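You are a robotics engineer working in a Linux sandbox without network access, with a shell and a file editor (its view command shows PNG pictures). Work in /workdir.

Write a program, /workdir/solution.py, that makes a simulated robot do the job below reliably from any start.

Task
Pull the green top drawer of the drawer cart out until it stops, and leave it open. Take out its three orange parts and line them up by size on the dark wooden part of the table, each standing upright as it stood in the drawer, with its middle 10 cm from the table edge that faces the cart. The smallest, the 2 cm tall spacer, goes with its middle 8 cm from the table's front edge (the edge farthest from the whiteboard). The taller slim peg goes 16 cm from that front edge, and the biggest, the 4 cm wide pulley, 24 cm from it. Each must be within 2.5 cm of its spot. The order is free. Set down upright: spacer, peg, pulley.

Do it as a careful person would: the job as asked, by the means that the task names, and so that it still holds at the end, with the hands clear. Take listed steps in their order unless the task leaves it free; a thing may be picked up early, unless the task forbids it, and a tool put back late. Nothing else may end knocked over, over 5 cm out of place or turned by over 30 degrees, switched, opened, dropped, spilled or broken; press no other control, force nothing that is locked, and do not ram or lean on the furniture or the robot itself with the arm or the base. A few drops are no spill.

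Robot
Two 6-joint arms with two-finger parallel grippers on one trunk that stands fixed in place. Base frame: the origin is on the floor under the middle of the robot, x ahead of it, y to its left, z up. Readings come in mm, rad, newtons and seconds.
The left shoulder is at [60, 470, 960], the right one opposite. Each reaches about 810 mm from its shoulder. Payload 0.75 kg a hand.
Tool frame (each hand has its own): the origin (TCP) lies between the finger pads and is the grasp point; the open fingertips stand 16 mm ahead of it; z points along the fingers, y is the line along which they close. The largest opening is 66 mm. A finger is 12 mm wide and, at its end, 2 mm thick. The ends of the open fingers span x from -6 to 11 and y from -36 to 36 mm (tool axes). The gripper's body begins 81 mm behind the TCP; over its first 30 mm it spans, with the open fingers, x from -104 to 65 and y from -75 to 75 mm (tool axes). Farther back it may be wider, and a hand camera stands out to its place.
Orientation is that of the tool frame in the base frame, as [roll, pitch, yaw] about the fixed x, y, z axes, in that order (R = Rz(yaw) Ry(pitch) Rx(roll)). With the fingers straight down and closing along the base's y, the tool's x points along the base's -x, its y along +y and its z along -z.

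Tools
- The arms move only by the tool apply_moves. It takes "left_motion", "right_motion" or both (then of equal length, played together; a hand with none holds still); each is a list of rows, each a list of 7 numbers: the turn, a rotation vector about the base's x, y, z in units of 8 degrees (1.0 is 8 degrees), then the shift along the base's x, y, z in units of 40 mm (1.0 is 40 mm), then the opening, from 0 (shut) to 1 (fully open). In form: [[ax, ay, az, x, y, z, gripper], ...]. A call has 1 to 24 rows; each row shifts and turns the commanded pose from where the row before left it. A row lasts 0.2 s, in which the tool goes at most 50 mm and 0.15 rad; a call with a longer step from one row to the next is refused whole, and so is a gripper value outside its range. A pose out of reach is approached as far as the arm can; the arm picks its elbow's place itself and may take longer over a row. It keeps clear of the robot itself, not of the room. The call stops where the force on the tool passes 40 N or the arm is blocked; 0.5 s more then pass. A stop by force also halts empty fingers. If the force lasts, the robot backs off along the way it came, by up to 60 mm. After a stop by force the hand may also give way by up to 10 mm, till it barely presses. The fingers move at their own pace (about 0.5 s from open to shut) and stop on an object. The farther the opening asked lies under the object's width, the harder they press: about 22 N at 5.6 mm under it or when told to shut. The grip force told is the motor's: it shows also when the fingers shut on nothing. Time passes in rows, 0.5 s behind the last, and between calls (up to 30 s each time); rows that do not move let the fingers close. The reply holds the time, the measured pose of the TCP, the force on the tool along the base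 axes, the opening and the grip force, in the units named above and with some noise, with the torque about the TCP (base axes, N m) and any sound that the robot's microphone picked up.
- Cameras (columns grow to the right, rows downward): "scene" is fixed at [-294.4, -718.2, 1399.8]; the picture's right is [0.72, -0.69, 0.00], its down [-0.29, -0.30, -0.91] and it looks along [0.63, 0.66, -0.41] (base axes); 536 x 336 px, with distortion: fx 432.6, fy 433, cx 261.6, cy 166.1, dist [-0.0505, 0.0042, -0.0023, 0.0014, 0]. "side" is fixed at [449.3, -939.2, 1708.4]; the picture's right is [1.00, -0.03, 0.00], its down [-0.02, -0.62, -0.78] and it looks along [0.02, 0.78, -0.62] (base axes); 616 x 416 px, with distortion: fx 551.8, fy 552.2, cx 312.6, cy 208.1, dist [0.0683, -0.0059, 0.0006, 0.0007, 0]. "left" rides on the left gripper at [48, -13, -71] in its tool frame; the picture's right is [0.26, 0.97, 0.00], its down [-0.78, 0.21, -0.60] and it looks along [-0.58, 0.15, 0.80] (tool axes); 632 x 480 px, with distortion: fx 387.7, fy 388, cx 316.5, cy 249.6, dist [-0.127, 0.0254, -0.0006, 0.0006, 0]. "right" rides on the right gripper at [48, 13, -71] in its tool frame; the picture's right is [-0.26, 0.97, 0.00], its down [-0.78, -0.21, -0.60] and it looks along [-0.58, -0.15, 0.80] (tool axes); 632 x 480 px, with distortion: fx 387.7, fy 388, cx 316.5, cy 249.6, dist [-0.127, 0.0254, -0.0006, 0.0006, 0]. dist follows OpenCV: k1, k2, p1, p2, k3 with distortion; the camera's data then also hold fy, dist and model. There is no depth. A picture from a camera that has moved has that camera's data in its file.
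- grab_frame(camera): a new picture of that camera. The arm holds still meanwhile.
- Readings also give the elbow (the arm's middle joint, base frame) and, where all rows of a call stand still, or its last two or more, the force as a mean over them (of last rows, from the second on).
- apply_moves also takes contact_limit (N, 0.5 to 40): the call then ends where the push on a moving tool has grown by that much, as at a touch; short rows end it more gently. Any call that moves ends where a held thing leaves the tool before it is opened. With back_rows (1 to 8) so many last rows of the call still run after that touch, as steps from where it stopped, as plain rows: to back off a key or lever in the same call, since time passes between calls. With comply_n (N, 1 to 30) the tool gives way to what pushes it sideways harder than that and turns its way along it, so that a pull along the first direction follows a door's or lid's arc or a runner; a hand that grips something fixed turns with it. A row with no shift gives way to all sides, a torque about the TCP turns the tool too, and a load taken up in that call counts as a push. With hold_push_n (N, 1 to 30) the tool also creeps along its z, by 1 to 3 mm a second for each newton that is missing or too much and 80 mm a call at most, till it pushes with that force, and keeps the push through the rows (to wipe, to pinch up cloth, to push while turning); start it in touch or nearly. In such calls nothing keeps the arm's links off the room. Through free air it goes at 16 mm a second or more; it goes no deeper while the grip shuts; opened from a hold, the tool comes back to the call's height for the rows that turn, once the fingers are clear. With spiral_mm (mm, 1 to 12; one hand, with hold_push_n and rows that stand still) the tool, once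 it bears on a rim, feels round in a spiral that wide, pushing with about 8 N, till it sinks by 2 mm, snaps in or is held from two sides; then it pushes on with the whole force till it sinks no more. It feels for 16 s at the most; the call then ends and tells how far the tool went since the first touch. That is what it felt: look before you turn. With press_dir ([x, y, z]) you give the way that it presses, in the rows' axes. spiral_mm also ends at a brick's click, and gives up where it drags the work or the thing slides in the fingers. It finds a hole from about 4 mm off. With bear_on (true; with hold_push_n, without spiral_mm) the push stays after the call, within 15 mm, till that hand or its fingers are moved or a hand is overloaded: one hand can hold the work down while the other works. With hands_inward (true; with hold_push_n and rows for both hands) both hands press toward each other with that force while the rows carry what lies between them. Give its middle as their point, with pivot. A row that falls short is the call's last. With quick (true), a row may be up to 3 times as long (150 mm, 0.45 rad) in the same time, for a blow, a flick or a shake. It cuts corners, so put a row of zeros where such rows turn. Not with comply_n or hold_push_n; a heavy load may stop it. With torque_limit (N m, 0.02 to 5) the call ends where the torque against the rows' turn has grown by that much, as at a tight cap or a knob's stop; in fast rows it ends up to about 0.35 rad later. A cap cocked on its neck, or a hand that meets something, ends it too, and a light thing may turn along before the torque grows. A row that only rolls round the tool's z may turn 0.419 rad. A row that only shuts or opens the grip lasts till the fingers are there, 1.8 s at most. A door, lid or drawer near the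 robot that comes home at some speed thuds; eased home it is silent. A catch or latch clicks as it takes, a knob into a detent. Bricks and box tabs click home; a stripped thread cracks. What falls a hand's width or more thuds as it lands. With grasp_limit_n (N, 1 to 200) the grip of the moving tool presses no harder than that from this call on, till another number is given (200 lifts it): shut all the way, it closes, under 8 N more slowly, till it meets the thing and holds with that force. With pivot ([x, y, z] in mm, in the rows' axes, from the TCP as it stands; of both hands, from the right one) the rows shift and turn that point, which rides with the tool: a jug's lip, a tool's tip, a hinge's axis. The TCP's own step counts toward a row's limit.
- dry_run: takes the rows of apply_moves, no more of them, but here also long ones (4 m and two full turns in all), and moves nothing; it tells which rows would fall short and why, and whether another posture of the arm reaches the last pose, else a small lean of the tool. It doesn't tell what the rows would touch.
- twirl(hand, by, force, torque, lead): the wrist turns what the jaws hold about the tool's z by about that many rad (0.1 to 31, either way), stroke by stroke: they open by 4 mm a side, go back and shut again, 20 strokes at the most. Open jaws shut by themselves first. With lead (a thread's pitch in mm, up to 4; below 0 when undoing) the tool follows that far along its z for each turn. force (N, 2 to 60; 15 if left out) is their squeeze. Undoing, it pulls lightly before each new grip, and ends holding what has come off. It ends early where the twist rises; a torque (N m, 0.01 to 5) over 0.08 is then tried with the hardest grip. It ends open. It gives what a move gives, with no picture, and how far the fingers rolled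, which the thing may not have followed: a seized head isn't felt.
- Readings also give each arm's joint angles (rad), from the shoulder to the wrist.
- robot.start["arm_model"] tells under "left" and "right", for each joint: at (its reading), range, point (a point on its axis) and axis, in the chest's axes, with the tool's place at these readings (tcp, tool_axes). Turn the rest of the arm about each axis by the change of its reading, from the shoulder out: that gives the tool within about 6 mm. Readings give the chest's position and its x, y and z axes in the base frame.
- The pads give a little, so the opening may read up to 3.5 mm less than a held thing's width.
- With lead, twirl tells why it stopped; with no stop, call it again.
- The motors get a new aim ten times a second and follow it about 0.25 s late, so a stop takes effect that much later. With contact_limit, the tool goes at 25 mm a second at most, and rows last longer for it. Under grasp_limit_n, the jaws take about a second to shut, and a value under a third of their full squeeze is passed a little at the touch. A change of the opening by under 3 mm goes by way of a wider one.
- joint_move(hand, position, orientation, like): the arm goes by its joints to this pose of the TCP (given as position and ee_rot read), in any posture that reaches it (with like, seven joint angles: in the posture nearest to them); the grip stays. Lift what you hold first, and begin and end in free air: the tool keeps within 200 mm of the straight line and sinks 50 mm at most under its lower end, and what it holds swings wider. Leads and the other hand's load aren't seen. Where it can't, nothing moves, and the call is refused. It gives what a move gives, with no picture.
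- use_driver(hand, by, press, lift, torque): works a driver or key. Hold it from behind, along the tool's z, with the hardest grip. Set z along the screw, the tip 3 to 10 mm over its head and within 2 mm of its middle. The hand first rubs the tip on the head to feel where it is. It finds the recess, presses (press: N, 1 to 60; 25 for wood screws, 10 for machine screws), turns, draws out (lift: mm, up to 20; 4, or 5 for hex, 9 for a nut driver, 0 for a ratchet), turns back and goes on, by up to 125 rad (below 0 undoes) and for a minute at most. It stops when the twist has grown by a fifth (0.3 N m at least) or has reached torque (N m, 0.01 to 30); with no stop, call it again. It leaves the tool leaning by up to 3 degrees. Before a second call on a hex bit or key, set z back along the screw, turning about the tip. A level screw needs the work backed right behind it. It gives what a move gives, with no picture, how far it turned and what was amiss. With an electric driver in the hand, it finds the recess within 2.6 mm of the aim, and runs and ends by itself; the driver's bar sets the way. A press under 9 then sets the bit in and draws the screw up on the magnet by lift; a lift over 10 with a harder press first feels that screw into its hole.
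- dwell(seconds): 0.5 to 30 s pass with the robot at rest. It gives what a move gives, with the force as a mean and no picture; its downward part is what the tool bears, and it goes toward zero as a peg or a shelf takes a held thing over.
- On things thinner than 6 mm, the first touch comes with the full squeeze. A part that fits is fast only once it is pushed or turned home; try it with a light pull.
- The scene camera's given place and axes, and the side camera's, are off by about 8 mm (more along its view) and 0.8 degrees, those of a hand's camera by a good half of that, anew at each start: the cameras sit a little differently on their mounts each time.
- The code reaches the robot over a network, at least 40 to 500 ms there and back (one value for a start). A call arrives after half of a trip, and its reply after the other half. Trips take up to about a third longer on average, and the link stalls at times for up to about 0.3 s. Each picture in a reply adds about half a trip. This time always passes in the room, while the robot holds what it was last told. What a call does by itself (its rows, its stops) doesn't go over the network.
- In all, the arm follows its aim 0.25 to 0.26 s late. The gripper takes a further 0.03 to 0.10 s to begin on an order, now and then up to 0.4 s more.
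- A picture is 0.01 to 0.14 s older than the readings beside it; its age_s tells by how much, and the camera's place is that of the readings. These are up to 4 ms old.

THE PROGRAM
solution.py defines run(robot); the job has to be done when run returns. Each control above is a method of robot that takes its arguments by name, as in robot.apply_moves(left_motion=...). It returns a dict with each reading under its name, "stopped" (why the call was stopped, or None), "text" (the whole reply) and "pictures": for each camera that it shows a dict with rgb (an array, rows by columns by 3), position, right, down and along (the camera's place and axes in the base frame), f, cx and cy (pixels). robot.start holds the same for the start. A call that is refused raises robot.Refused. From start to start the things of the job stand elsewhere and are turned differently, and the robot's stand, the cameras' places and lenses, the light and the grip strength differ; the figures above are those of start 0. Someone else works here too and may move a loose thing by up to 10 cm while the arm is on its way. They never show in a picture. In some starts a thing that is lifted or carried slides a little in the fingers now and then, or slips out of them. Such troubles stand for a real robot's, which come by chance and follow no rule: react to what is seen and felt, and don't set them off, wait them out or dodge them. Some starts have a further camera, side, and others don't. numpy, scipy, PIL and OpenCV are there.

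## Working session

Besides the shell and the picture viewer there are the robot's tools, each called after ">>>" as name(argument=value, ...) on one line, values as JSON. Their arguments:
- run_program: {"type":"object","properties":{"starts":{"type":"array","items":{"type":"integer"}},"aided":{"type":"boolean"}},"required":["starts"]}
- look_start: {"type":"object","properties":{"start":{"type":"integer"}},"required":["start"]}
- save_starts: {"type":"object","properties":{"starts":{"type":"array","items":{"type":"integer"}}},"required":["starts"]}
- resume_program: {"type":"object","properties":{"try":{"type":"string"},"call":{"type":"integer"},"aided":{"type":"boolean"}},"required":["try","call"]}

Start 0 reads:
time: 0.0
left_position: [286.1, 51.3, 1077.7]
left_ee_rot: [3.129, -0.005, 3.14]
left_wrist_force: [-0.2, 0.4, 0.6]
left_ft_torque: [0.02, 0.0, -0.03]
left_opening: 66.0
left_gripper_force: 0.0
left_joint angles: [1.077, 0.468, 0.0, 0.846, 0.0, 1.841, 1.075]
left_elbow: [149.3, 304.2, 1200.9]
right_position: [345.7, -235.7, 1057.3]
right_ee_rot: [-3.134, -0.007, -3.142]
right_wrist_force: [0.0, -0.1, 1.2]
right_ft_torque: [0.08, -0.01, 0.01]
right_opening: 66.0
right_gripper_force: 0.1
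right_joint angles: [0.688, 0.04, 0.0, 1.532, 0.0, 1.58, 0.686]
right_elbow: [114.9, -424.8, 1257.0]
chest position: [-0.1, 0.1, 960.0]
chest axes: [[1.0, -0.0002, 0.0], [0.0002, 1.0, 0.0], [0.0, 0.0, 1.0]]
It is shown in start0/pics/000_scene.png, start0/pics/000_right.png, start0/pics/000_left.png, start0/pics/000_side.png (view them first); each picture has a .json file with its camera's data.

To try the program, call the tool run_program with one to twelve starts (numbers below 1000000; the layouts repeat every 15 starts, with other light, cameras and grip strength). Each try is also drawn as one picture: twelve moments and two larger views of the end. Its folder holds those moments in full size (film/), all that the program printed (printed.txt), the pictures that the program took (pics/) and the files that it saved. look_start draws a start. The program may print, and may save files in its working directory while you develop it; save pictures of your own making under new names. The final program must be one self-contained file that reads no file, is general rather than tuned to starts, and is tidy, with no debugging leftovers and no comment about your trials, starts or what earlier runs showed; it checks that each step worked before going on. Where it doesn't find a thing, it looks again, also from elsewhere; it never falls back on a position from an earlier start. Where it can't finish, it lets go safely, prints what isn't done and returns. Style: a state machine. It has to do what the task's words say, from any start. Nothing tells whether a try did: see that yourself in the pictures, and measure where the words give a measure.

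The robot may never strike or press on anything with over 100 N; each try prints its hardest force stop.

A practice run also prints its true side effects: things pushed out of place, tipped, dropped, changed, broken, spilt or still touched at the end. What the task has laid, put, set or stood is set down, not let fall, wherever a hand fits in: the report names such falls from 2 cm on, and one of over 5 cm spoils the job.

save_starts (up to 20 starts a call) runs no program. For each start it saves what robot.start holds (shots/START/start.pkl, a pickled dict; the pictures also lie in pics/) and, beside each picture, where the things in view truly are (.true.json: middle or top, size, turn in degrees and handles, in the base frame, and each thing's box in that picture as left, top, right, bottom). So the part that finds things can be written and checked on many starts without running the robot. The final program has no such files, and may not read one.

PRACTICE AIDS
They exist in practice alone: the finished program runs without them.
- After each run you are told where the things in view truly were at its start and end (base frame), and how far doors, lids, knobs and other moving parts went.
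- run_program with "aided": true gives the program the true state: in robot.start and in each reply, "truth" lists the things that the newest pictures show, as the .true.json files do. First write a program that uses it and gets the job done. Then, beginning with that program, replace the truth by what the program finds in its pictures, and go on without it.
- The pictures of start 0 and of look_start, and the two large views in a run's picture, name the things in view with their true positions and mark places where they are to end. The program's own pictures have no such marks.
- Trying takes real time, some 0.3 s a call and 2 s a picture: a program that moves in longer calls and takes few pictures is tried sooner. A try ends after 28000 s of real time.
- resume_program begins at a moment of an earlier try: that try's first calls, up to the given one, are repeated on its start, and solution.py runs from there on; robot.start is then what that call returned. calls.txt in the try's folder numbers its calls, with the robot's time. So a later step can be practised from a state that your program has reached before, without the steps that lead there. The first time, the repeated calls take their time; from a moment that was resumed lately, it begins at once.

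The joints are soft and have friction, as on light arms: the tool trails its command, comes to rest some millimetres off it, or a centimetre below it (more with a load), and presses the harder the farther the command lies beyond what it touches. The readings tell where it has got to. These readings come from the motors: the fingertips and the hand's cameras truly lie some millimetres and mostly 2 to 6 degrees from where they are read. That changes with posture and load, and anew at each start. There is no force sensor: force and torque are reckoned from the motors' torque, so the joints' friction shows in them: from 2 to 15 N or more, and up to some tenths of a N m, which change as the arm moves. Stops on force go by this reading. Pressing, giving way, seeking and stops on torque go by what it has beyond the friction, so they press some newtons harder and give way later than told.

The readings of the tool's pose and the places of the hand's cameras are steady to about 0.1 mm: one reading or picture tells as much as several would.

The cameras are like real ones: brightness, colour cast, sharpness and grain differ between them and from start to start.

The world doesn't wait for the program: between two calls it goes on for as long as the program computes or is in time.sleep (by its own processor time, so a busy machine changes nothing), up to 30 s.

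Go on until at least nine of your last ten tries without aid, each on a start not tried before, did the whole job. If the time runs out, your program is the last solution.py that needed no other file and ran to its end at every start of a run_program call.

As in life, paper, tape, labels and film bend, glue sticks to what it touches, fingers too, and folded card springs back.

```bash
cd /workdir; ls -laR . | head -60; for f in start0/pics/*.json; do echo $f; cat $f; echo; done; nproc; free -g; python3 -c "import cv2, scipy, numpy; print(cv2.__version__, scipy.__version__, numpy.__version__)"; pip list 2>/dev/null
```

```text
.:
total 16
drwxr-xr-x  4 agent agent 4096 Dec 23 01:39 .
drwxr-xr-x 22 root  root  4096 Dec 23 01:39 ..
drwxr-xr-x  2 agent agent 4096 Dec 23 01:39 pics
drwxr-xr-x  3 agent agent 4096 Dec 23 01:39 start0

./pics:
total 8
drwxr-xr-x 2 agent agent 4096 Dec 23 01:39 .
drwxr-xr-x 4 agent agent 4096 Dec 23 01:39 ..

./start0:
total 12
drwxr-xr-x 3 agent agent 4096 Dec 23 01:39 .
drwxr-xr-x 4 agent agent 4096 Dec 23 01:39 ..
drwxr-xr-x 2 agent agent 4096 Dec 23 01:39 pics

./start0/pics:
total 1456
drwxr-xr-x 2 agent agent   4096 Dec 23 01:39 .
drwxr-xr-x 3 agent agent   4096 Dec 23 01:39 ..
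-rw-r--r-- 1 agent agent    273 Jan  1  1970 000_left.json
-rw-r--r-- 1 agent agent 423803 Jan  1  1970 000_left.png
-rw-r--r-- 1 agent agent    275 Jan  1  1970 000_right.json
-rw-r--r-- 1 agent agent 383032 Jan  1  1970 000_right.png
-rw-r--r-- 1 agent agent    275 Jan  1  1970 000_scene.json
-rw-r--r-- 1 agent agent 291056 Jan  1  1970 000_scene.png
-rw-r--r-- 1 agent agent    274 Jan  1  1970 000_side.json
-rw-r--r-- 1 agent agent 360415 Jan  1  1970 000_side.png
start0/pics/000_left.json
{"position": [238.7, 38.1, 1149.2], "right": [-0.2549, 0.9669, 0.0124], "down": [0.7788, 0.1977, 0.5954], "along": [0.5732, 0.1614, -0.8033], "f": 387.7, "cx": 316.5, "cy": 249.6, "fy": 388.0, "dist": [-0.127, 0.0254, -0.0006, 0.0006, 0], "model": "radial", "age_s": 0.112}
start0/pics/000_right.json
{"position": [297.9, -222.4, 1127.7], "right": [0.256, 0.9666, -0.0079], "down": [0.7796, -0.2016, 0.5929], "along": [0.5715, -0.158, -0.8053], "f": 387.7, "cx": 316.5, "cy": 249.6, "fy": 388.0, "dist": [-0.127, 0.0254, -0.0006, 0.0006, 0], "model": "radial", "age_s": 0.108}
start0/pics/000_scene.json
{"position": [-294.4, -718.2, 1399.8], "right": [0.7194, -0.6946, 0.0], "down": [-0.287, -0.2973, -0.9106], "along": [0.6325, 0.6551, -0.4132], "f": 432.6, "cx": 261.6, "cy": 166.1, "fy": 433.0, "dist": [-0.0505, 0.0042, -0.0023, 0.0014, 0], "model": "radial", "age_s": 0.12}
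start0/pics/000_side.json
{"position": [449.3, -939.2, 1708.4], "right": [0.9997, -0.026, 0.0], "down": [-0.0162, -0.6204, -0.7841], "along": [0.0204, 0.7839, -0.6206], "f": 551.8, "cx": 312.6, "cy": 208.1, "fy": 552.2, "dist": [0.0683, -0.0059, 0.0006, 0.0007, 0], "model": "radial", "age_s": 0.108}
2
               total        used        free      shared  buff/cache   available
Mem:               3           0           3           0           0           3
Swap:              0           0           0
4.12.0 1.16.1 2.3.5
```

View /workdir/start0/pics/000_scene.png

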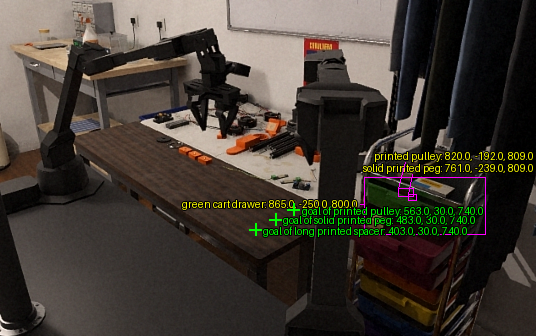

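View /workdir/start0/pics/000_right.png

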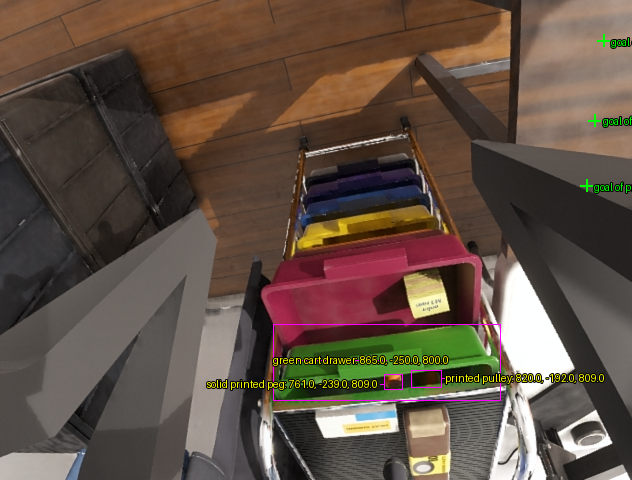

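View /workdir/start0/pics/000_left.png

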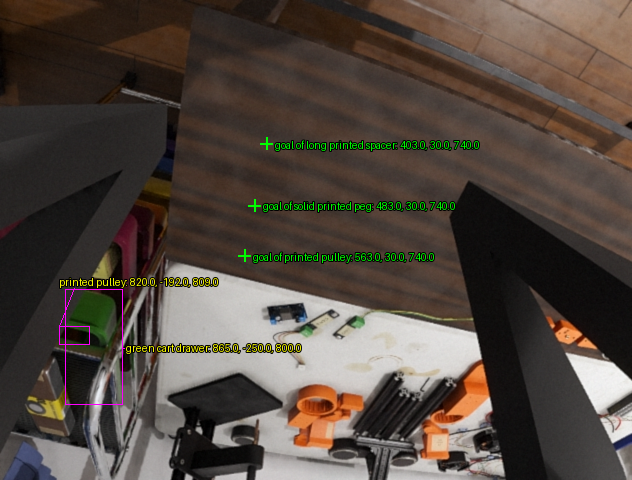

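View /workdir/start0/pics/000_side.png

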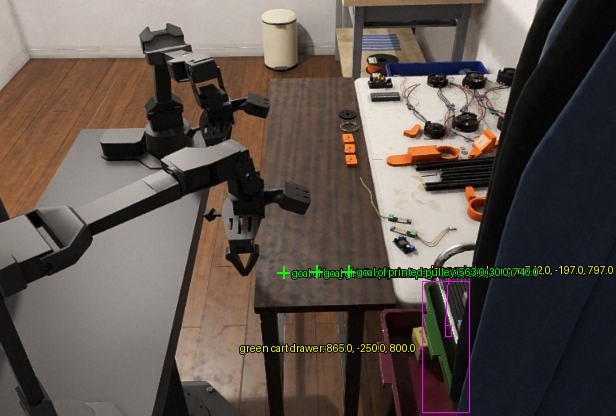

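>>> save_starts(starts=[0,1,2,3,4,5,6,7,8,9,10,11,12,13,14,15,16,17,18,19])

```text
shots/0: start.pkl, pics/000_scene.true.json, pics/000_right.true.json, pics/000_left.true.json, pics/000_side.true.json
shots/1: start.pkl, pics/000_scene.true.json, pics/000_right.true.json, pics/000_left.true.json, pics/000_side.true.json
shots/2: start.pkl, pics/000_scene.true.json, pics/000_right.true.json, pics/000_left.true.json, pics/000_side.true.json
shots/3: start.pkl, pics/000_scene.true.json, pics/000_right.true.json, pics/000_left.true.json, pics/000_side.true.json
shots/4: start.pkl, pics/000_scene.true.json, pics/000_right.true.json, pics/000_left.true.json, pics/000_side.true.json
shots/5: start.pkl, pics/000_scene.true.json, pics/000_right.true.json, pics/000_left.true.json, pics/000_side.true.json
shots/6: start.pkl, pics/000_scene.true.json, pics/000_right.true.json, pics/000_left.true.json, pics/000_side.true.json
shots/7: start.pkl, pics/000_scene.true.json, pics/000_right.true.json, pics/000_left.true.json, pics/000_side.true.json
shots/8: start.pkl, pics/000_scene.true.json, pics/000_right.true.json, pics/000_left.true.json, pics/000_side.true.json
shots/9: start.pkl, pics/000_scene.true.json, pics/000_right.true.json, pics/000_left.true.json, pics/000_side.true.json
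shots/10: start.pkl, pics/000_scene.true.json, pics/000_right.true.json, pics/000_left.true.json
shots/11: start.pkl, pics/000_scene.true.json, pics/000_right.true.json, pics/000_left.true.json, pics/000_side.true.json
shots/12: start.pkl, pics/000_scene.true.json, pics/000_right.true.json, pics/000_left.true.json, pics/000_side.true.json
shots/13: start.pkl, pics/000_scene.true.json, pics/000_right.true.json, pics/000_left.true.json
shots/14: start.pkl, pics/000_scene.true.json, pics/000_right.true.json, pics/000_left.true.json, pics/000_side.true.json
shots/15: start.pkl, pics/000_scene.true.json, pics/000_right.true.json, pics/000_left.true.json, pics/000_side.true.json
shots/16: start.pkl, pics/000_scene.true.json, pics/000_right.true.json, pics/000_left.true.json, pics/000_side.true.json
shots/17: start.pkl, pics/000_scene.true.json, pics/000_right.true.json, pics/000_left.true.json
shots/18: start.pkl, pics/000_scene.true.json, pics/000_right.true.json, pics/000_left.true.json, pics/000_side.true.json
shots/19: start.pkl, pics/000_scene.true.json, pics/000_right.true.json, pics/000_left.true.json
```

```bash
cd /workdir; ls shots/0 shots/0/pics; for f in shots/0/pics/*.true.json; do echo $f; cat $f; echo; done; python3 -c "
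import pickle
d=pickle.load(open('shots/0/start.pkl','rb'))
for k,v in d.items():
    if k=='pictures':
        for c,p in v.items(): print(c,{a:(b if a!='rgb' else b.shape) for a,b in p.items()})
    else: print(k,':',v)
"
```

```text
shots/0:
pics
start.pkl

shots/0/pics:
000_left.json
000_left.png
000_left.true.json
000_right.json
000_right.png
000_right.true.json
000_scene.json
000_scene.png
000_scene.true.json
000_side.json
000_side.png
000_side.true.json
shots/0/pics/000_left.true.json
{"time_s": 0.0, "things": [{"name": "green cart drawer", "centre": [865.0, -250.0, 800.0], "handles": [[683.0, -250.0, 844.0]], "moves": "slides", "axis": [-1.0, 0.0, 0.0], "now": 26.0, "shut_open": [0.0, 260.0], "box": [65, 289, 122, 404]}, {"name": "long printed spacer", "centre": [742.0, -197.0, 797.0], "size": [14.0, 13.0, 20.0], "yaw": 56.0, "tilt": 0, "foot_top_z": [787.0, 807.0]}, {"name": "work table", "top": [813.0, 540.0, 740.0], "size": [1180.0, 935.0], "yaw": -90.0}, {"name": "solid printed peg", "centre": [761.0, -239.0, 809.0], "size": [22.0, 22.0, 45.0], "yaw": -69.0, "tilt": 0, "foot_top_z": [787.0, 832.0]}, {"name": "printed pulley", "centre": [820.0, -192.0, 809.0], "size": [42.0, 42.0, 45.0], "yaw": -92.0, "tilt": 0, "foot_top_z": [787.0, 832.0], "box": [59, 326, 89, 344]}]}
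shots/0/pics/000_right.true.json
{"time_s": 0.0, "things": [{"name": "green cart drawer", "centre": [865.0, -250.0, 800.0], "handles": [[683.0, -250.0, 844.0]], "moves": "slides", "axis": [-1.0, 0.0, 0.0], "now": 26.0, "shut_open": [0.0, 260.0], "box": [273, 324, 500, 400]}, {"name": "long printed spacer", "centre": [742.0, -197.0, 797.0], "size": [14.0, 13.0, 20.0], "yaw": 56.0, "tilt": 0, "foot_top_z": [787.0, 807.0]}, {"name": "work table", "top": [813.0, 540.0, 740.0], "size": [1180.0, 935.0], "yaw": -90.0}, {"name": "solid printed peg", "centre": [761.0, -239.0, 809.0], "size": [22.0, 22.0, 45.0], "yaw": -69.0, "tilt": 0, "foot_top_z": [787.0, 832.0], "box": [384, 374, 402, 389]}, {"name": "printed pulley", "centre": [820.0, -192.0, 809.0], "size": [42.0, 42.0, 45.0], "yaw": -92.0, "tilt": 0, "foot_top_z": [787.0, 832.0], "box": [411, 370, 441, 387]}]}
shots/0/pics/000_scene.true.json
{"time_s": 0.0, "things": [{"name": "green cart drawer", "centre": [865.0, -250.0, 800.0], "handles": [[683.0, -250.0, 844.0]], "moves": "slides", "axis": [-1.0, 0.0, 0.0], "now": 26.0, "shut_open": [0.0, 260.0], "box": [364, 177, 485, 234]}, {"name": "long printed spacer", "centre": [742.0, -197.0, 797.0], "size": [14.0, 13.0, 20.0], "yaw": 56.0, "tilt": 0, "foot_top_z": [787.0, 807.0]}, {"name": "work table", "top": [813.0, 540.0, 740.0], "size": [1180.0, 935.0], "yaw": -90.0}, {"name": "solid printed peg", "centre": [761.0, -239.0, 809.0], "size": [22.0, 22.0, 45.0], "yaw": -69.0, "tilt": 0, "foot_top_z": [787.0, 832.0], "box": [408, 194, 416, 200]}, {"name": "printed pulley", "centre": [820.0, -192.0, 809.0], "size": [42.0, 42.0, 45.0], "yaw": -92.0, "tilt": 0, "foot_top_z": [787.0, 832.0], "box": [398, 188, 413, 196]}]}
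shots/0/pics/000_side.true.json
{"time_s": 0.0, "things": [{"name": "green cart drawer", "centre": [865.0, -250.0, 800.0], "handles": [[683.0, -250.0, 844.0]], "moves": "slides", "axis": [-1.0, 0.0, 0.0], "now": 26.0, "shut_open": [0.0, 260.0], "box": [422, 281, 469, 412]}, {"name": "long printed spacer", "centre": [742.0, -197.0, 797.0], "size": [14.0, 13.0, 20.0], "yaw": 56.0, "tilt": 0, "foot_top_z": [787.0, 807.0], "box": [445, 325, 451, 336]}, {"name": "work table", "top": [813.0, 540.0, 740.0], "size": [1180.0, 935.0], "yaw": -90.0}, {"name": "solid printed peg", "centre": [761.0, -239.0, 809.0], "size": [22.0, 22.0, 45.0], "yaw": -69.0, "tilt": 0, "foot_top_z": [787.0, 832.0]}, {"name": "printed pulley", "centre": [820.0, -192.0, 809.0], "size": [42.0, 42.0, 45.0], "yaw": -92.0, "tilt": 0, "foot_top_z": [787.0, 832.0]}]}
stopped : None
text : time: 0.0
left_position: [286.1, 51.3, 1077.7]
left_ee_rot: [3.129, -0.005, 3.14]
left_wrist_force: [-0.2, 0.4, 0.6]
left_ft_torque: [0.02, 0.0, -0.03]
left_opening: 66.0
left_gripper_force: 0.0
left_joint angles: [1.077, 0.468, 0.0, 0.846, 0.0, 1.841, 1.075]
left_elbow: [149.3, 304.2, 1200.9]
right_position: [345.7, -235.7, 1057.3]
right_ee_rot: [-3.134, -0.007, -3.142]
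right_wrist_force: [0.0, -0.1, 1.2]
right_ft_torque: [0.08, -0.01, 0.01]
right_opening: 66.0
right_gripper_force: 0.1
right_joint angles: [0.688, 0.04, 0.0, 1.532, 0.0, 1.58, 0.686]
right_elbow: [114.9, -424.8, 1257.0]
chest position: [-0.1, 0.1, 960.0]
chest axes: [[1.0, -0.0002, 0.0], [0.0002, 1.0, 0.0], [0.0, 0.0, 1.0]]
time : 0.0
left_position : [286.1, 51.3, 1077.7]
left_ee_rot : [3.129, -0.005, 3.14]
left_wrist_force : [-0.2, 0.4, 0.6]
left_ft_torque : [0.02, 0.0, -0.03]
left_opening : 66.0
left_gripper_force : 0.0
left_joint angles : [1.077, 0.468, 0.0, 0.846, 0.0, 1.841, 1.075]
left_elbow : [149.3, 304.2, 1200.9]
right_position : [345.7, -235.7, 1057.3]
right_ee_rot : [-3.134, -0.007, -3.142]
right_wrist_force : [0.0, -0.1, 1.2]
right_ft_torque : [0.08, -0.01, 0.01]
right_opening : 66.0
right_gripper_force : 0.1
right_joint angles : [0.688, 0.04, 0.0, 1.532, 0.0, 1.58, 0.686]
right_elbow : [114.9, -424.8, 1257.0]
chest position : [-0.1, 0.1, 960.0]
chest axes : [[1.0, -0.0002, 0.0], [0.0002, 1.0, 0.0], [0.0, 0.0, 1.0]]
scene {'position': array([-294.4, -718.2, 1399.8]), 'right': array([ 0.7194, -0.6946,  0.    ]), 'down': array([-0.287 , -0.2973, -0.9106]), 'along': array([ 0.6325,  0.6551, -0.4132]), 'f': 432.6, 'cx': 261.6, 'cy': 166.1, 'fy': 433.0, 'dist': array([-0.0505,  0.0042, -0.0023,  0.0014,  0.    ]), 'model': 'radial', 'age_s': 0.12, 'rgb': (336, 536, 3)}
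right {'position': array([ 297.9, -222.4, 1127.7]), 'right': array([ 0.256 ,  0.9666, -0.0079]), 'down': array([ 0.7796, -0.2016,  0.5929]), 'along': array([ 0.5715, -0.158 , -0.8053]), 'f': 387.7, 'cx': 316.5, 'cy': 249.6, 'fy': 388.0, 'dist': array([-0.127 ,  0.0254, -0.0006,  0.0006,  0.    ]), 'model': 'radial', 'age_s': 0.108, 'rgb': (480, 632, 3)}
left {'position': array([ 238.7,   38.1, 1149.2]), 'right': array([-0.2549,  0.9669,  0.0124]), 'down': array([0.7788, 0.1977, 0.5954]), 'along': array([ 0.5732,  0.1614, -0.8033]), 'f': 387.7, 'cx': 316.5, 'cy': 249.6, 'fy': 388.0, 'dist': array([-0.127 ,  0.0254, -0.0006,  0.0006,  0.    ]), 'model': 'radial', 'age_s': 0.112, 'rgb': (480, 632, 3)}
side {'position': array([ 449.3, -939.2, 1708.4]), 'right': array([ 0.9997, -0.026 ,  0.    ]), 'down': array([-0.0162, -0.6204, -0.7841]), 'along': array([ 0.0204,  0.7839, -0.6206]), 'f': 551.8, 'cx': 312.6, 'cy': 208.1, 'fy': 552.2, 'dist': array([ 0.0683, -0.0059,  0.0006,  0.0007,  0.    ]), 'model': 'radial', 'age_s': 0.108, 'rgb': (416, 616, 3)}
arm_model : {'left': {'at': [1.076, 0.46705, 0.0, 0.84648, 0.0, 1.84132, 1.07425], 'range': [[-3.05433, 3.05433], [-1.81514, 1.22173], [0.0, 0.0], [0.03491, 3.10669], [-3.05433, 3.05433], [-1.8326, 2.19911], [-3.05433, 3.05433]], 'point': [[60.0, 470.0, -48.0], [60.0, 470.0, 0.0], [60.0, 470.0, 0.0], [149.4, 304.3, 241.1], [241.2, 134.1, 291.9], [287.1, 49.0, 317.4], [286.5, 50.2, 212.6]], 'axis': [[0.0, 0.0, -1.0], [0.8801, 0.4748, 0.0], [0.0, 0.0, 0.0], [0.8801, 0.4748, 0.0], [-0.4592, 0.8511, -0.2544], [0.8801, 0.4748, 0.0], [0.0063, -0.0117, 0.9999]], 'slides': [False, False, False, False, False, False, False], 'tcp': [286.0, 51.3, 117.6], 'tool_axes': [[-1.0, 0.0009, 0.0056], [0.001, 0.9999, 0.0117], [-0.0055, 0.0117, -0.9999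]]}, 'right': {'at': [0.68714, 0.04014, 0.0, 1.53205, -0.00017, 1.5797, 0.68644], 'range': [[-3.05433, 3.05433], [-1.81514, 1.22173], [0.0, 0.0], [0.03491, 3.10669], [-3.05433, 3.05433], [-1.8326, 2.19911], [-3.05433, 3.05433]], 'point': [[60.0, -470.0, -48.1], [60.0, -470.0, 0.0], [60.0, -470.0, 0.0], [115.3, -424.6, 297.4], [269.9, -297.8, 297.1], [347.2, -234.3, 297.0], [346.4, -235.0, 192.2]], 'axis': [[0.0, 0.0, 1.0], [-0.6343, 0.7731, 0.0], [0.0, 0.0, 0.0], [-0.6343, 0.7731, 0.0], [0.7731, 0.6343, -0.0013], [-0.6343, 0.7731, -0.0001], [-0.0078, -0.0065, -0.9999]], 'slides': [False, False, False, False, False, False, False], 'tcp': [345.7, -235.6, 97.2], 'tool_axes': [[-1.0, 0.0001, 0.007], [0.0, 1.0, -0.0065], [-0.007, -0.0065, -1.0]]}}
```

```bash
cd /workdir; cat > summ.py <<'E'
import json,pickle,numpy as np
for s in range(20):
    d=pickle.load(open(f'shots/{s}/start.pkl','rb'))
    T={}
    import glob
    for f in glob.glob(f'shots/{s}/pics/*.true.json'):
        for t in json.load(open(f))['things']: T[t['name']]=t
    print(s,'L',d['left_position'],d['left_ee_rot'],'R',d['right_position'],d['right_ee_rot'],d['chest position'], d['pictures']['scene']['position'], d['pictures']['right']['f'], d['pictures']['right']['rgb'].shape)
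    for n,t in T.items():
        t.pop('box',None); print('    ',list(t.values()))
E
python3 summ.py
```

```text
0 L [286.1, 51.3, 1077.7] [3.129, -0.005, 3.14] R [345.7, -235.7, 1057.3] [-3.134, -0.007, -3.142] [-0.1, 0.1, 960.0] [-294.4 -718.2 1399.8] 387.7 (480, 632, 3)
     ['green cart drawer', [865.0, -250.0, 800.0], [[683.0, -250.0, 844.0]], 'slides', [-1.0, 0.0, 0.0], 26.0, [0.0, 260.0]]
     ['long printed spacer', [742.0, -197.0, 797.0], [14.0, 13.0, 20.0], 56.0, 0, [787.0, 807.0]]
     ['work table', [813.0, 540.0, 740.0], [1180.0, 935.0], -90.0]
     ['solid printed peg', [761.0, -239.0, 809.0], [22.0, 22.0, 45.0], -69.0, 0, [787.0, 832.0]]
     ['printed pulley', [820.0, -192.0, 809.0], [42.0, 42.0, 45.0], -92.0, 0, [787.0, 832.0]]
1 L [347.4, 68.9, 1030.8] [3.131, -0.007, -3.141] R [371.7, -247.1, 1048.0] [-3.135, -0.009, -3.141] [-0.2, 0.1, 960.0] [ 316.4 -722.1 1379.1] 387.7 (480, 632, 3)
     ['green cart drawer', [815.0, -250.0, 800.0], [[633.0, -250.0, 844.0]], 'slides', [-1.0, 0.0, 0.0], 26.0, [0.0, 260.0]]
     ['long printed spacer', [689.0, -151.0, 797.0], [14.0, 13.0, 20.0], -131.0, 0, [787.0, 807.0]]
     ['work table', [763.0, 540.0, 740.0], [1180.0, 935.0], -90.0]
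     ['solid printed peg', [722.0, -297.0, 809.0], [22.0, 22.0, 45.0], 37.0, 0, [787.0, 832.0]]
     ['heat shrink pack', [717.0, -290.0, 872.0], [100.0, 55.0, 16.0], -90.0, 0, [864.0, 880.0]]
     ['voltage converter board', [657.0, 126.0, 748.0], [58.0, 36.0, 16.0], 118.0, 0, [740.0, 756.0]]
     ['sticky note block', [653.0, -175.0, 727.0], [50.0, 38.0, 50.0], -82.0, 0, [702.0, 752.0]]
     ['bus adapter board', [662.0, 180.0, 746.0], [72.0, 20.0, 12.0], -29.0, 0, [740.0, 752.0]]
2 L [349.8, 54.2, 1034.4] [3.129, -0.009, 3.141] R [399.5, -364.5, 1026.8] [-3.136, -0.01, 3.141] [-0.1, 0.0, 959.8] [ 304.4 -815.7 1224.4] 387.7 (480, 632, 3)
     ['green cart drawer', [815.0, -250.0, 800.0], [[634.0, -250.0, 844.0]], 'slides', [-1.0, 0.0, 0.0], 26.0, [0.0, 260.0]]
     ['long printed spacer', [722.0, -180.0, 797.0], [14.0, 13.0, 20.0], 43.0, 0, [787.0, 807.0]]
     ['work table', [762.0, 540.0, 740.0], [1180.0, 935.0], -90.0]
     ['solid printed peg', [723.0, -313.0, 809.0], [22.0, 22.0, 45.0], 0.0, 0, [787.0, 832.0]]
     ['heat shrink pack', [717.0, -290.0, 872.0], [100.0, 55.0, 16.0], -90.0, 0, [864.0, 880.0]]
     ['voltage converter board', [657.0, 126.0, 748.0], [58.0, 36.0, 16.0], 118.0, 0, [740.0, 756.0]]
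     ['sticky note block', [653.0, -175.0, 727.0], [50.0, 38.0, 50.0], -82.0, 0, [702.0, 752.0]]
     ['bus adapter board', [662.0, 180.0, 746.0], [72.0, 20.0, 12.0], -29.0, 0, [740.0, 752.0]]
3 L [288.8, 26.7, 1066.4] [3.128, -0.007, 3.14] R [375.4, -267.5, 1010.8] [-3.133, -0.009, 3.141] [0.0, -0.1, 960.0] [  24.6 1391.9 1406.4] 387.7 (480, 632, 3)
     ['green cart drawer', [815.0, -250.0, 800.0], [[633.0, -250.0, 844.0]], 'slides', [-1.0, 0.0, 0.0], 26.0, [0.0, 260.0]]
     ['long printed spacer', [694.0, -163.0, 797.0], [14.0, 13.0, 20.0], 83.0, 0, [787.0, 807.0]]
     ['work table', [763.0, 540.0, 740.0], [1180.0, 935.0], -90.0]
     ['solid printed peg', [753.0, -339.0, 809.0], [22.0, 22.0, 45.0], 27.0, 0, [787.0, 832.0]]
     ['heat shrink pack', [717.0, -290.0, 872.0], [100.0, 55.0, 16.0], -90.0, 0, [864.0, 880.0]]
     ['sticky note block', [653.0, -175.0, 727.0], [50.0, 38.0, 50.0], -82.0, 0, [702.0, 752.0]]
4 L [346.7, 72.9, 1003.5] [3.13, -0.009, 3.14] R [376.5, -263.4, 1018.6] [-3.134, -0.009, -3.141] [0.0, 0.0, 959.9] [ 420.8 1688.1 1106.2] 387.7 (480, 632, 3)
     ['green cart drawer', [815.0, -200.0, 800.0], [[633.0, -200.0, 844.0]], 'slides', [-1.0, 0.0, 0.0], 26.0, [0.0, 260.0]]
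     ['work table', [763.0, 590.0, 740.0], [1180.0, 935.0], -90.0]
     ['solid printed peg', [756.0, -292.0, 809.0], [22.0, 22.0, 45.0], 64.0, 0, [787.0, 832.0]]
     ['printed pulley', [795.0, -176.0, 809.0], [42.0, 42.0, 45.0], 54.0, 0, [787.0, 832.0]]
     ['heat shrink pack', [717.0, -240.0, 872.0], [100.0, 55.0, 16.0], -90.0, 0, [864.0, 880.0]]
     ['voltage converter board', [657.0, 176.0, 748.0], [58.0, 36.0, 16.0], 118.0, 0, [740.0, 756.0]]
     ['sticky note block', [653.0, -125.0, 727.0], [50.0, 38.0, 50.0], -82.0, 0, [702.0, 752.0]]
     ['bus adapter board', [662.0, 230.0, 746.0], [72.0, 20.0, 12.0], -29.0, 0, [740.0, 752.0]]
5 L [349.7, 54.0, 983.9] [3.13, -0.009, 3.14] R [395.0, -283.4, 979.1] [-3.137, -0.009, -3.14] [0.1, -0.1, 960.0] [ -987.3 -1254.   1868. ] 387.7 (480, 632, 3)
     ['green cart drawer', [815.0, -250.0, 800.0], [[633.0, -250.0, 844.0]], 'slides', [-1.0, 0.0, 0.0], 26.0, [0.0, 260.0]]
     ['work table', [763.0, 540.0, 740.0], [1180.0, 935.0], -90.0]
     ['solid printed peg', [763.0, -315.0, 809.0], [22.0, 22.0, 45.0], -6.0, 0, [787.0, 832.0]]
     ['printed pulley', [782.0, -173.0, 809.0], [42.0, 42.0, 45.0], 81.0, 0, [787.0, 832.0]]
     ['heat shrink pack', [717.0, -290.0, 872.0], [100.0, 55.0, 16.0], -90.0, 0, [864.0, 880.0]]
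     ['sticky note block', [653.0, -175.0, 727.0], [50.0, 38.0, 50.0], -82.0, 0, [702.0, 752.0]]
     ['voltage converter board', [657.0, 126.0, 748.0], [58.0, 36.0, 16.0], 118.0, 0, [740.0, 756.0]]
     ['bus adapter board', [661.0, 230.0, 746.0], [64.0, 20.0, 12.0], 164.0, 0, [740.0, 752.0]]
     ['upper maroon cart drawer', [729.0, -250.0, 715.0], [[547.0, -250.0, 759.0]], 'slides', [-1.0, 0.0, 0.0], 112.0, [0.0, 260.0]]
     ['signal wire', [596.0, 336.0, 741.0], [[630.0, 241.0, 745.0], [573.0, 441.0, 741.0], [573.0, 441.0, 741.0], [620.0, 244.0, 741.0]], 745.0]
     ['sanding sheet pack', [825.0, -205.0, 879.0], [226.0, 56.0, 30.0], 180.0, 0, [864.0, 894.0]]
6 L [353.2, 30.4, 1027.6] [3.13, -0.009, -3.141] R [394.2, -372.4, 1002.4] [3.141, -0.007, -3.142] [-0.1, -0.1, 960.0] [-244.5 2019.1 1733.1] 387.7 (480, 632, 3)
     ['green cart drawer', [815.0, -250.0, 800.0], [[634.0, -250.0, 844.0]], 'slides', [-1.0, 0.0, 0.0], 26.0, [0.0, 260.0]]
     ['long printed spacer', [731.0, -173.0, 797.0], [14.0, 13.0, 20.0], -63.0, 0, [787.0, 807.0]]
     ['work table', [762.0, 540.0, 740.0], [1180.0, 935.0], -90.0]
     ['solid printed peg', [736.0, -302.0, 809.0], [22.0, 22.0, 45.0], 143.0, 0, [787.0, 832.0]]
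     ['printed pulley', [797.0, -154.0, 809.0], [42.0, 42.0, 45.0], 92.0, 0, [787.0, 832.0]]
     ['heat shrink pack', [717.0, -290.0, 872.0], [100.0, 55.0, 16.0], -90.0, 0, [864.0, 880.0]]
     ['voltage converter board', [657.0, 126.0, 748.0], [58.0, 36.0, 16.0], 118.0, 0, [740.0, 756.0]]
     ['sticky note block', [653.0, -175.0, 727.0], [50.0, 38.0, 50.0], -82.0, 0, [702.0, 752.0]]
     ['bus adapter board', [662.0, 180.0, 746.0], [72.0, 20.0, 12.0], -29.0, 0, [740.0, 752.0]]
7 L [352.4, 36.0, 1008.0] [3.128, -0.009, 3.14] R [469.5, -366.0, 982.1] [-3.138, -0.011, -3.138] [-0.2, 0.0, 960.0] [-183.7 -455.7 1413.2] 387.7 (480, 632, 3)
     ['green cart drawer', [815.0, -250.0, 800.0], [[634.0, -250.0, 844.0]], 'slides', [-1.0, 0.0, 0.0], 26.0, [0.0, 260.0]]
     ['work table', [762.0, 540.0, 740.0], [1180.0, 935.0], -90.0]
     ['solid printed peg', [684.0, -257.0, 809.0], [22.0, 22.0, 45.0], 58.0, 0, [787.0, 832.0]]
     ['printed pulley', [757.0, -201.0, 809.0], [42.0, 42.0, 45.0], -108.0, 0, [787.0, 832.0]]
     ['heat shrink pack', [717.0, -290.0, 872.0], [100.0, 55.0, 16.0], -90.0, 0, [864.0, 880.0]]
     ['sticky note block', [653.0, -175.0, 727.0], [50.0, 38.0, 50.0], -82.0, 0, [702.0, 752.0]]
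     ['upper maroon cart drawer', [729.0, -250.0, 715.0], [[547.0, -250.0, 759.0]], 'slides', [-1.0, 0.0, 0.0], 112.0, [0.0, 260.0]]
     ['sanding sheet pack', [825.0, -205.0, 879.0], [226.0, 56.0, 30.0], 180.0, 0, [864.0, 894.0]]
     ['voltage converter board', [657.0, 126.0, 748.0], [58.0, 36.0, 16.0], 118.0, 0, [740.0, 756.0]]
     ['bus adapter board', [661.0, 230.0, 746.0], [64.0, 20.0, 12.0], 164.0, 0, [740.0, 752.0]]
8 L [353.8, 8.7, 980.8] [3.129, -0.007, 3.14] R [333.3, -339.1, 1063.3] [-3.136, -0.005, -3.14] [-0.1, 0.1, 959.9] [  390.2 -1079.7  1561.1] 387.7 (480, 632, 3)
     ['green cart drawer', [815.0, -300.0, 800.0], [[633.0, -300.0, 844.0]], 'slides', [-1.0, 0.0, 0.0], 26.0, [0.0, 260.0]]
     ['long printed spacer', [700.0, -217.0, 797.0], [14.0, 13.0, 20.0], -99.0, 0, [787.0, 807.0]]
     ['work table', [763.0, 490.0, 740.0], [1180.0, 935.0], -90.0]
     ['solid printed peg', [694.0, -286.0, 809.0], [22.0, 22.0, 45.0], 18.0, 0, [787.0, 832.0]]
     ['printed pulley', [763.0, -229.0, 809.0], [42.0, 42.0, 45.0], -8.0, 0, [787.0, 832.0]]
     ['voltage converter board', [657.0, 76.0, 748.0], [58.0, 36.0, 16.0], 118.0, 0, [740.0, 756.0]]
     ['bus adapter board', [661.0, 180.0, 746.0], [64.0, 20.0, 12.0], 164.0, 0, [740.0, 752.0]]
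     ['signal wire', [596.0, 286.0, 741.0], [[630.0, 191.0, 745.0], [573.0, 391.0, 741.0], [573.0, 391.0, 741.0], [620.0, 194.0, 741.0]], 745.0]
     ['heat shrink pack', [717.0, -340.0, 872.0], [100.0, 55.0, 16.0], -90.0, 0, [864.0, 880.0]]
9 L [351.6, 42.1, 998.3] [3.128, -0.009, 3.14] R [381.2, -288.5, 1027.2] [-3.134, -0.009, -3.141] [-0.1, 0.1, 960.0] [ 183.4 -744.3 1100. ] 387.7 (480, 632, 3)
     ['green cart drawer', [815.0, -300.0, 800.0], [[633.0, -300.0, 844.0]], 'slides', [-1.0, 0.0, 0.0], 26.0, [0.0, 260.0]]
     ['long printed spacer', [735.0, -215.0, 797.0], [14.0, 13.0, 20.0], -151.0, 0, [787.0, 807.0]]
     ['work table', [763.0, 490.0, 740.0], [1180.0, 935.0], -90.0]
     ['solid printed peg', [740.0, -288.0, 809.0], [22.0, 22.0, 45.0], -132.0, 0, [787.0, 832.0]]
     ['printed pulley', [798.0, -217.0, 809.0], [42.0, 42.0, 45.0], -80.0, 0, [787.0, 832.0]]
     ['heat shrink pack', [717.0, -340.0, 872.0], [100.0, 55.0, 16.0], -90.0, 0, [864.0, 880.0]]
     ['voltage converter board', [657.0, 76.0, 748.0], [58.0, 36.0, 16.0], 118.0, 0, [740.0, 756.0]]
     ['sticky note block', [653.0, -225.0, 727.0], [50.0, 38.0, 50.0], -82.0, 0, [702.0, 752.0]]
     ['bus adapter board', [661.0, 180.0, 746.0], [64.0, 20.0, 12.0], 164.0, 0, [740.0, 752.0]]
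     ['signal wire', [596.0, 286.0, 741.0], [[630.0, 191.0, 745.0], [573.0, 391.0, 741.0], [573.0, 391.0, 741.0], [620.0, 194.0, 741.0]], 745.0]
10 L [283.8, 60.6, 1069.9] [3.129, -0.007, 3.141] R [446.7, -351.4, 1014.8] [-3.136, -0.007, -3.138] [-0.1, -0.0, 960.2] [-1.2470e+02 -1.3000e+00  1.4923e+03] 387.7 (480, 632, 3)
     ['green cart drawer', [815.0, -200.0, 800.0], [[633.0, -200.0, 844.0]], 'slides', [-1.0, 0.0, 0.0], 26.0, [0.0, 260.0]]
     ['solid printed peg', [762.0, -309.0, 809.0], [22.0, 22.0, 45.0], -82.0, 0, [787.0, 832.0]]
     ['heat shrink pack', [717.0, -240.0, 872.0], [100.0, 55.0, 16.0], -90.0, 0, [864.0, 880.0]]
     ['sticky note block', [653.0, -125.0, 727.0], [50.0, 38.0, 50.0], -82.0, 0, [702.0, 752.0]]
     ['upper maroon cart drawer', [729.0, -200.0, 715.0], [[547.0, -200.0, 759.0]], 'slides', [-1.0, 0.0, 0.0], 112.0, [0.0, 260.0]]
     ['sanding sheet pack', [825.0, -155.0, 879.0], [226.0, 56.0, 30.0], 180.0, 0, [864.0, 894.0]]
11 L [345.0, 80.8, 1022.9] [3.131, -0.007, 3.14] R [366.5, -201.8, 1037.7] [-3.135, -0.007, -3.138] [-0.3, -0.0, 960.0] [ -60.1 1475.1 1146.9] 387.7 (480, 632, 3)
     ['green cart drawer', [815.0, -200.0, 800.0], [[633.0, -200.0, 844.0]], 'slides', [-1.0, 0.0, 0.0], 26.0, [0.0, 260.0]]
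     ['work table', [763.0, 590.0, 740.0], [1180.0, 935.0], -90.0]
     ['solid printed peg', [752.0, -259.0, 809.0], [22.0, 22.0, 45.0], -156.0, 0, [787.0, 832.0]]
     ['heat shrink pack', [717.0, -240.0, 872.0], [100.0, 55.0, 16.0], -90.0, 0, [864.0, 880.0]]
     ['voltage converter board', [657.0, 176.0, 748.0], [58.0, 36.0, 16.0], 118.0, 0, [740.0, 756.0]]
     ['sticky note block', [653.0, -125.0, 727.0], [50.0, 38.0, 50.0], -82.0, 0, [702.0, 752.0]]
12 L [353.0, 31.7, 1014.2] [3.13, -0.009, 3.14] R [417.3, -299.3, 1059.0] [-3.138, -0.012, -3.14] [0.0, 0.0, 959.8] [  48.1 1837.5 1363.6] 387.7 (480, 632, 3)
     ['green cart drawer', [815.0, -250.0, 800.0], [[633.0, -250.0, 844.0]], 'slides', [-1.0, 0.0, 0.0], 26.0, [0.0, 260.0]]
     ['work table', [763.0, 540.0, 740.0], [1180.0, 935.0], -90.0]
     ['solid printed peg', [744.0, -362.0, 809.0], [22.0, 22.0, 45.0], -58.0, 0, [787.0, 832.0]]
     ['printed pulley', [765.0, -261.0, 809.0], [42.0, 42.0, 45.0], -80.0, 0, [787.0, 832.0]]
     ['heat shrink pack', [717.0, -290.0, 872.0], [100.0, 55.0, 16.0], -90.0, 0, [864.0, 880.0]]
     ['voltage converter board', [657.0, 126.0, 748.0], [58.0, 36.0, 16.0], 118.0, 0, [740.0, 756.0]]
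     ['sticky note block', [653.0, -175.0, 727.0], [50.0, 38.0, 50.0], -82.0, 0, [702.0, 752.0]]
     ['bus adapter board', [662.0, 180.0, 746.0], [72.0, 20.0, 12.0], -29.0, 0, [740.0, 752.0]]
13 L [348.4, 63.3, 971.9] [3.129, -0.007, 3.14] R [334.6, -324.5, 977.8] [-3.136, -0.009, -3.14] [0.1, 0.1, 960.0] [-205.9 -470.8 1226.9] 387.7 (480, 632, 3)
     ['green cart drawer', [815.0, -250.0, 800.0], [[633.0, -250.0, 844.0]], 'slides', [-1.0, 0.0, 0.0], 26.0, [0.0, 260.0]]
     ['work table', [763.0, 540.0, 740.0], [1180.0, 935.0], -90.0]
     ['solid printed peg', [764.0, -308.0, 809.0], [22.0, 22.0, 45.0], -18.0, 0, [787.0, 832.0]]
     ['printed pulley', [820.0, -204.0, 809.0], [42.0, 42.0, 45.0], 59.0, 0, [787.0, 832.0]]
     ['voltage converter board', [657.0, 126.0, 748.0], [58.0, 36.0, 16.0], 118.0, 0, [740.0, 756.0]]
     ['heat shrink pack', [717.0, -290.0, 872.0], [100.0, 55.0, 16.0], -90.0, 0, [864.0, 880.0]]
     ['bus adapter board', [661.0, 230.0, 746.0], [64.0, 20.0, 12.0], 164.0, 0, [740.0, 752.0]]
     ['sticky note block', [653.0, -175.0, 727.0], [50.0, 38.0, 50.0], -82.0, 0, [702.0, 752.0]]
     ['signal wire', [596.0, 336.0, 741.0], [[630.0, 241.0, 745.0], [573.0, 441.0, 741.0], [573.0, 441.0, 741.0], [620.0, 244.0, 741.0]], 745.0]
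14 L [353.9, 20.7, 1003.8] [3.13, -0.009, 3.14] R [433.9, -337.5, 1046.4] [-3.138, -0.009, -3.138] [-0.1, -0.0, 959.9] [ 306.4 -783.4 1269.2] 387.7 (480, 632, 3)
     ['green cart drawer', [815.0, -300.0, 800.0], [[634.0, -300.0, 844.0]], 'slides', [-1.0, 0.0, 0.0], 26.0, [0.0, 260.0]]
     ['long printed spacer', [708.0, -249.0, 797.0], [14.0, 13.0, 20.0], -98.0, 0, [787.0, 807.0]]
     ['work table', [762.0, 490.0, 740.0], [1180.0, 935.0], -90.0]
     ['solid printed peg', [725.0, -297.0, 809.0], [22.0, 22.0, 45.0], 151.0, 0, [787.0, 832.0]]
     ['heat shrink pack', [717.0, -340.0, 872.0], [100.0, 55.0, 16.0], -90.0, 0, [864.0, 880.0]]
     ['sticky note block', [653.0, -225.0, 727.0], [50.0, 38.0, 50.0], -82.0, 0, [702.0, 752.0]]
     ['voltage converter board', [657.0, 76.0, 748.0], [58.0, 36.0, 16.0], 118.0, 0, [740.0, 756.0]]
     ['bus adapter board', [661.0, 180.0, 746.0], [64.0, 20.0, 12.0], 164.0, 0, [740.0, 752.0]]
     ['sanding sheet pack', [825.0, -255.0, 879.0], [226.0, 56.0, 30.0], 180.0, 0, [864.0, 894.0]]
     ['upper maroon cart drawer', [729.0, -300.0, 715.0], [[547.0, -300.0, 759.0]], 'slides', [-1.0, 0.0, 0.0], 112.0, [0.0, 260.0]]
     ['signal wire', [596.0, 286.0, 741.0], [[630.0, 191.0, 745.0], [573.0, 391.0, 741.0], [573.0, 391.0, 741.0], [620.0, 194.0, 741.0]], 745.0]
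15 L [289.4, 22.2, 1041.1] [3.129, -0.007, 3.14] R [411.2, -327.3, 1008.5] [-3.14, -0.008, -3.14] [-0.1, -0.1, 959.9] [  362.6 -1097.4  1444.8] 387.7 (480, 632, 3)
     ['green cart drawer', [865.0, -250.0, 800.0], [[684.0, -250.0, 844.0]], 'slides', [-1.0, 0.0, 0.0], 26.0, [0.0, 260.0]]
     ['long printed spacer', [742.0, -197.0, 797.0], [14.0, 13.0, 20.0], 56.0, 0, [787.0, 807.0]]
     ['work table', [812.0, 540.0, 740.0], [1180.0, 935.0], -90.0]
     ['solid printed peg', [761.0, -239.0, 809.0], [22.0, 22.0, 45.0], -68.0, 0, [787.0, 832.0]]
     ['printed pulley', [820.0, -192.0, 809.0], [42.0, 42.0, 45.0], -92.0, 0, [787.0, 832.0]]
     ['heat shrink pack', [767.0, -290.0, 872.0], [100.0, 55.0, 16.0], -90.0, 0, [864.0, 880.0]]
     ['sticky note block', [703.0, -175.0, 727.0], [50.0, 38.0, 50.0], -82.0, 0, [702.0, 752.0]]
16 L [352.5, 33.3, 1029.1] [3.129, -0.009, 3.14] R [349.2, -230.2, 1057.6] [-3.134, -0.007, 3.141] [-0.1, 0.0, 960.0] [-331.  2115.2 1332.1] 387.7 (480, 632, 3)
     ['green cart drawer', [815.0, -250.0, 800.0], [[633.0, -250.0, 844.0]], 'slides', [-1.0, 0.0, 0.0], 26.0, [0.0, 260.0]]
     ['work table', [763.0, 540.0, 740.0], [1180.0, 935.0], -90.0]
     ['solid printed peg', [722.0, -297.0, 809.0], [22.0, 22.0, 45.0], 37.0, 0, [787.0, 832.0]]
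     ['printed pulley', [799.0, -236.0, 809.0], [42.0, 42.0, 45.0], -2.0, 0, [787.0, 832.0]]
     ['heat shrink pack', [717.0, -290.0, 872.0], [100.0, 55.0, 16.0], -90.0, 0, [864.0, 880.0]]
     ['voltage converter board', [657.0, 126.0, 748.0], [58.0, 36.0, 16.0], 118.0, 0, [740.0, 756.0]]
     ['bus adapter board', [662.0, 180.0, 746.0], [72.0, 20.0, 12.0], -29.0, 0, [740.0, 752.0]]
17 L [352.8, 32.0, 1004.7] [3.129, -0.009, 3.14] R [331.7, -296.3, 1065.8] [-3.135, -0.009, -3.14] [-0.0, -0.1, 959.9] [-628.4 -397.7 1482.7] 387.7 (480, 632, 3)
     ['green cart drawer', [815.0, -250.0, 800.0], [[634.0, -250.0, 844.0]], 'slides', [-1.0, 0.0, 0.0], 26.0, [0.0, 260.0]]
     ['long printed spacer', [722.0, -180.0, 797.0], [14.0, 13.0, 20.0], 43.0, 0, [787.0, 807.0]]
     ['work table', [762.0, 540.0, 740.0], [1180.0, 935.0], -90.0]
     ['solid printed peg', [723.0, -313.0, 809.0], [22.0, 22.0, 45.0], 0.0, 0, [787.0, 832.0]]
     ['printed pulley', [801.0, -281.0, 809.0], [42.0, 42.0, 45.0], -25.0, 0, [787.0, 832.0]]
     ['voltage converter board', [657.0, 126.0, 748.0], [58.0, 36.0, 16.0], 118.0, 0, [740.0, 756.0]]
     ['bus adapter board', [661.0, 230.0, 746.0], [64.0, 20.0, 12.0], 164.0, 0, [740.0, 752.0]]
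     ['heat shrink pack', [717.0, -290.0, 872.0], [100.0, 55.0, 16.0], -90.0, 0, [864.0, 880.0]]
18 L [347.3, 67.8, 995.6] [3.128, -0.009, 3.14] R [341.4, -305.8, 1032.8] [-3.135, -0.007, -3.14] [0.0, -0.0, 960.0] [-274.3 -331.6 1421.9] 387.7 (480, 632, 3)
     ['green cart drawer', [815.0, -250.0, 800.0], [[634.0, -250.0, 844.0]], 'slides', [-1.0, 0.0, 0.0], 26.0, [0.0, 260.0]]
     ['work table', [762.0, 540.0, 740.0], [1180.0, 935.0], -90.0]
     ['solid printed peg', [753.0, -339.0, 809.0], [22.0, 22.0, 45.0], 27.0, 0, [787.0, 832.0]]
     ['voltage converter board', [657.0, 126.0, 748.0], [58.0, 36.0, 16.0], 118.0, 0, [740.0, 756.0]]
     ['heat shrink pack', [717.0, -290.0, 872.0], [100.0, 55.0, 16.0], -90.0, 0, [864.0, 880.0]]
     ['bus adapter board', [661.0, 230.0, 746.0], [64.0, 20.0, 12.0], 164.0, 0, [740.0, 752.0]]
     ['signal wire', [596.0, 336.0, 741.0], [[630.0, 241.0, 745.0], [573.0, 441.0, 741.0], [573.0, 441.0, 741.0], [620.0, 244.0, 741.0]], 745.0]
19 L [349.1, 56.3, 989.6] [3.129, -0.009, 3.14] R [448.8, -339.1, 978.3] [-3.136, -0.012, -3.14] [0.1, 0.1, 959.9] [ -43.6 2777.  1596.8] 387.7 (480, 632, 3)
     ['green cart drawer', [815.0, -200.0, 800.0], [[633.0, -200.0, 844.0]], 'slides', [-1.0, 0.0, 0.0], 26.0, [0.0, 260.0]]
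     ['work table', [763.0, 590.0, 740.0], [1180.0, 935.0], -90.0]
     ['solid printed peg', [756.0, -292.0, 809.0], [22.0, 22.0, 45.0], 64.0, 0, [787.0, 832.0]]
     ['heat shrink pack', [717.0, -240.0, 872.0], [100.0, 55.0, 16.0], -90.0, 0, [864.0, 880.0]]
     ['voltage converter board', [657.0, 176.0, 748.0], [58.0, 36.0, 16.0], 118.0, 0, [740.0, 756.0]]
     ['upper maroon cart drawer', [729.0, -200.0, 715.0], [[547.0, -200.0, 759.0]], 'slides', [-1.0, 0.0, 0.0], 112.0, [0.0, 260.0]]
     ['sanding sheet pack', [825.0, -155.0, 879.0], [226.0, 56.0, 30.0], 180.0, 0, [864.0, 894.0]]
     ['bus adapter board', [661.0, 280.0, 746.0], [64.0, 20.0, 12.0], 164.0, 0, [740.0, 752.0]]
```

```bash
cd /workdir; mkdir -p v; cat > mont.py <<'E'
import sys,cv2,numpy as np
def mont(files,out,cols=3,w=632,h=480,labels=None):
    ims=[]
    for i,f in enumerate(files):
        im=cv2.imread(f) if isinstance(f,str) else f
        if im is None: im=np.zeros((h,w,3),np.uint8)
        im=cv2.resize(im,(w,h),interpolation=cv2.INTER_AREA if im.shape[1]>w else cv2.INTER_CUBIC)
        lab=labels[i] if labels else (f[-28:] if isinstance(f,str) else str(i))
        cv2.putText(im,lab,(3,14),0,0.45,(0,255,255),1)
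        ims.append(im)
    while len(ims)%cols: ims.append(np.zeros((h,w,3),np.uint8))
    cv2.imwrite(out,np.vstack([np.hstack(ims[i:i+cols]) for i in range(0,len(ims),cols)]))
if __name__=='__main__':
    mont(sys.argv[5:],sys.argv[1],int(sys.argv[2]),int(sys.argv[3]),int(sys.argv[4]))
E
python3 mont.py v/r.png 4 474 360 $(for i in $(seq 0 15); do echo shots/$i/pics/000_right.png; done); python3 mont.py v/s.png 4 474 300 $(for i in $(seq 0 15); do echo shots/$i/pics/000_scene.png; done)
```

```text
(no output)
```

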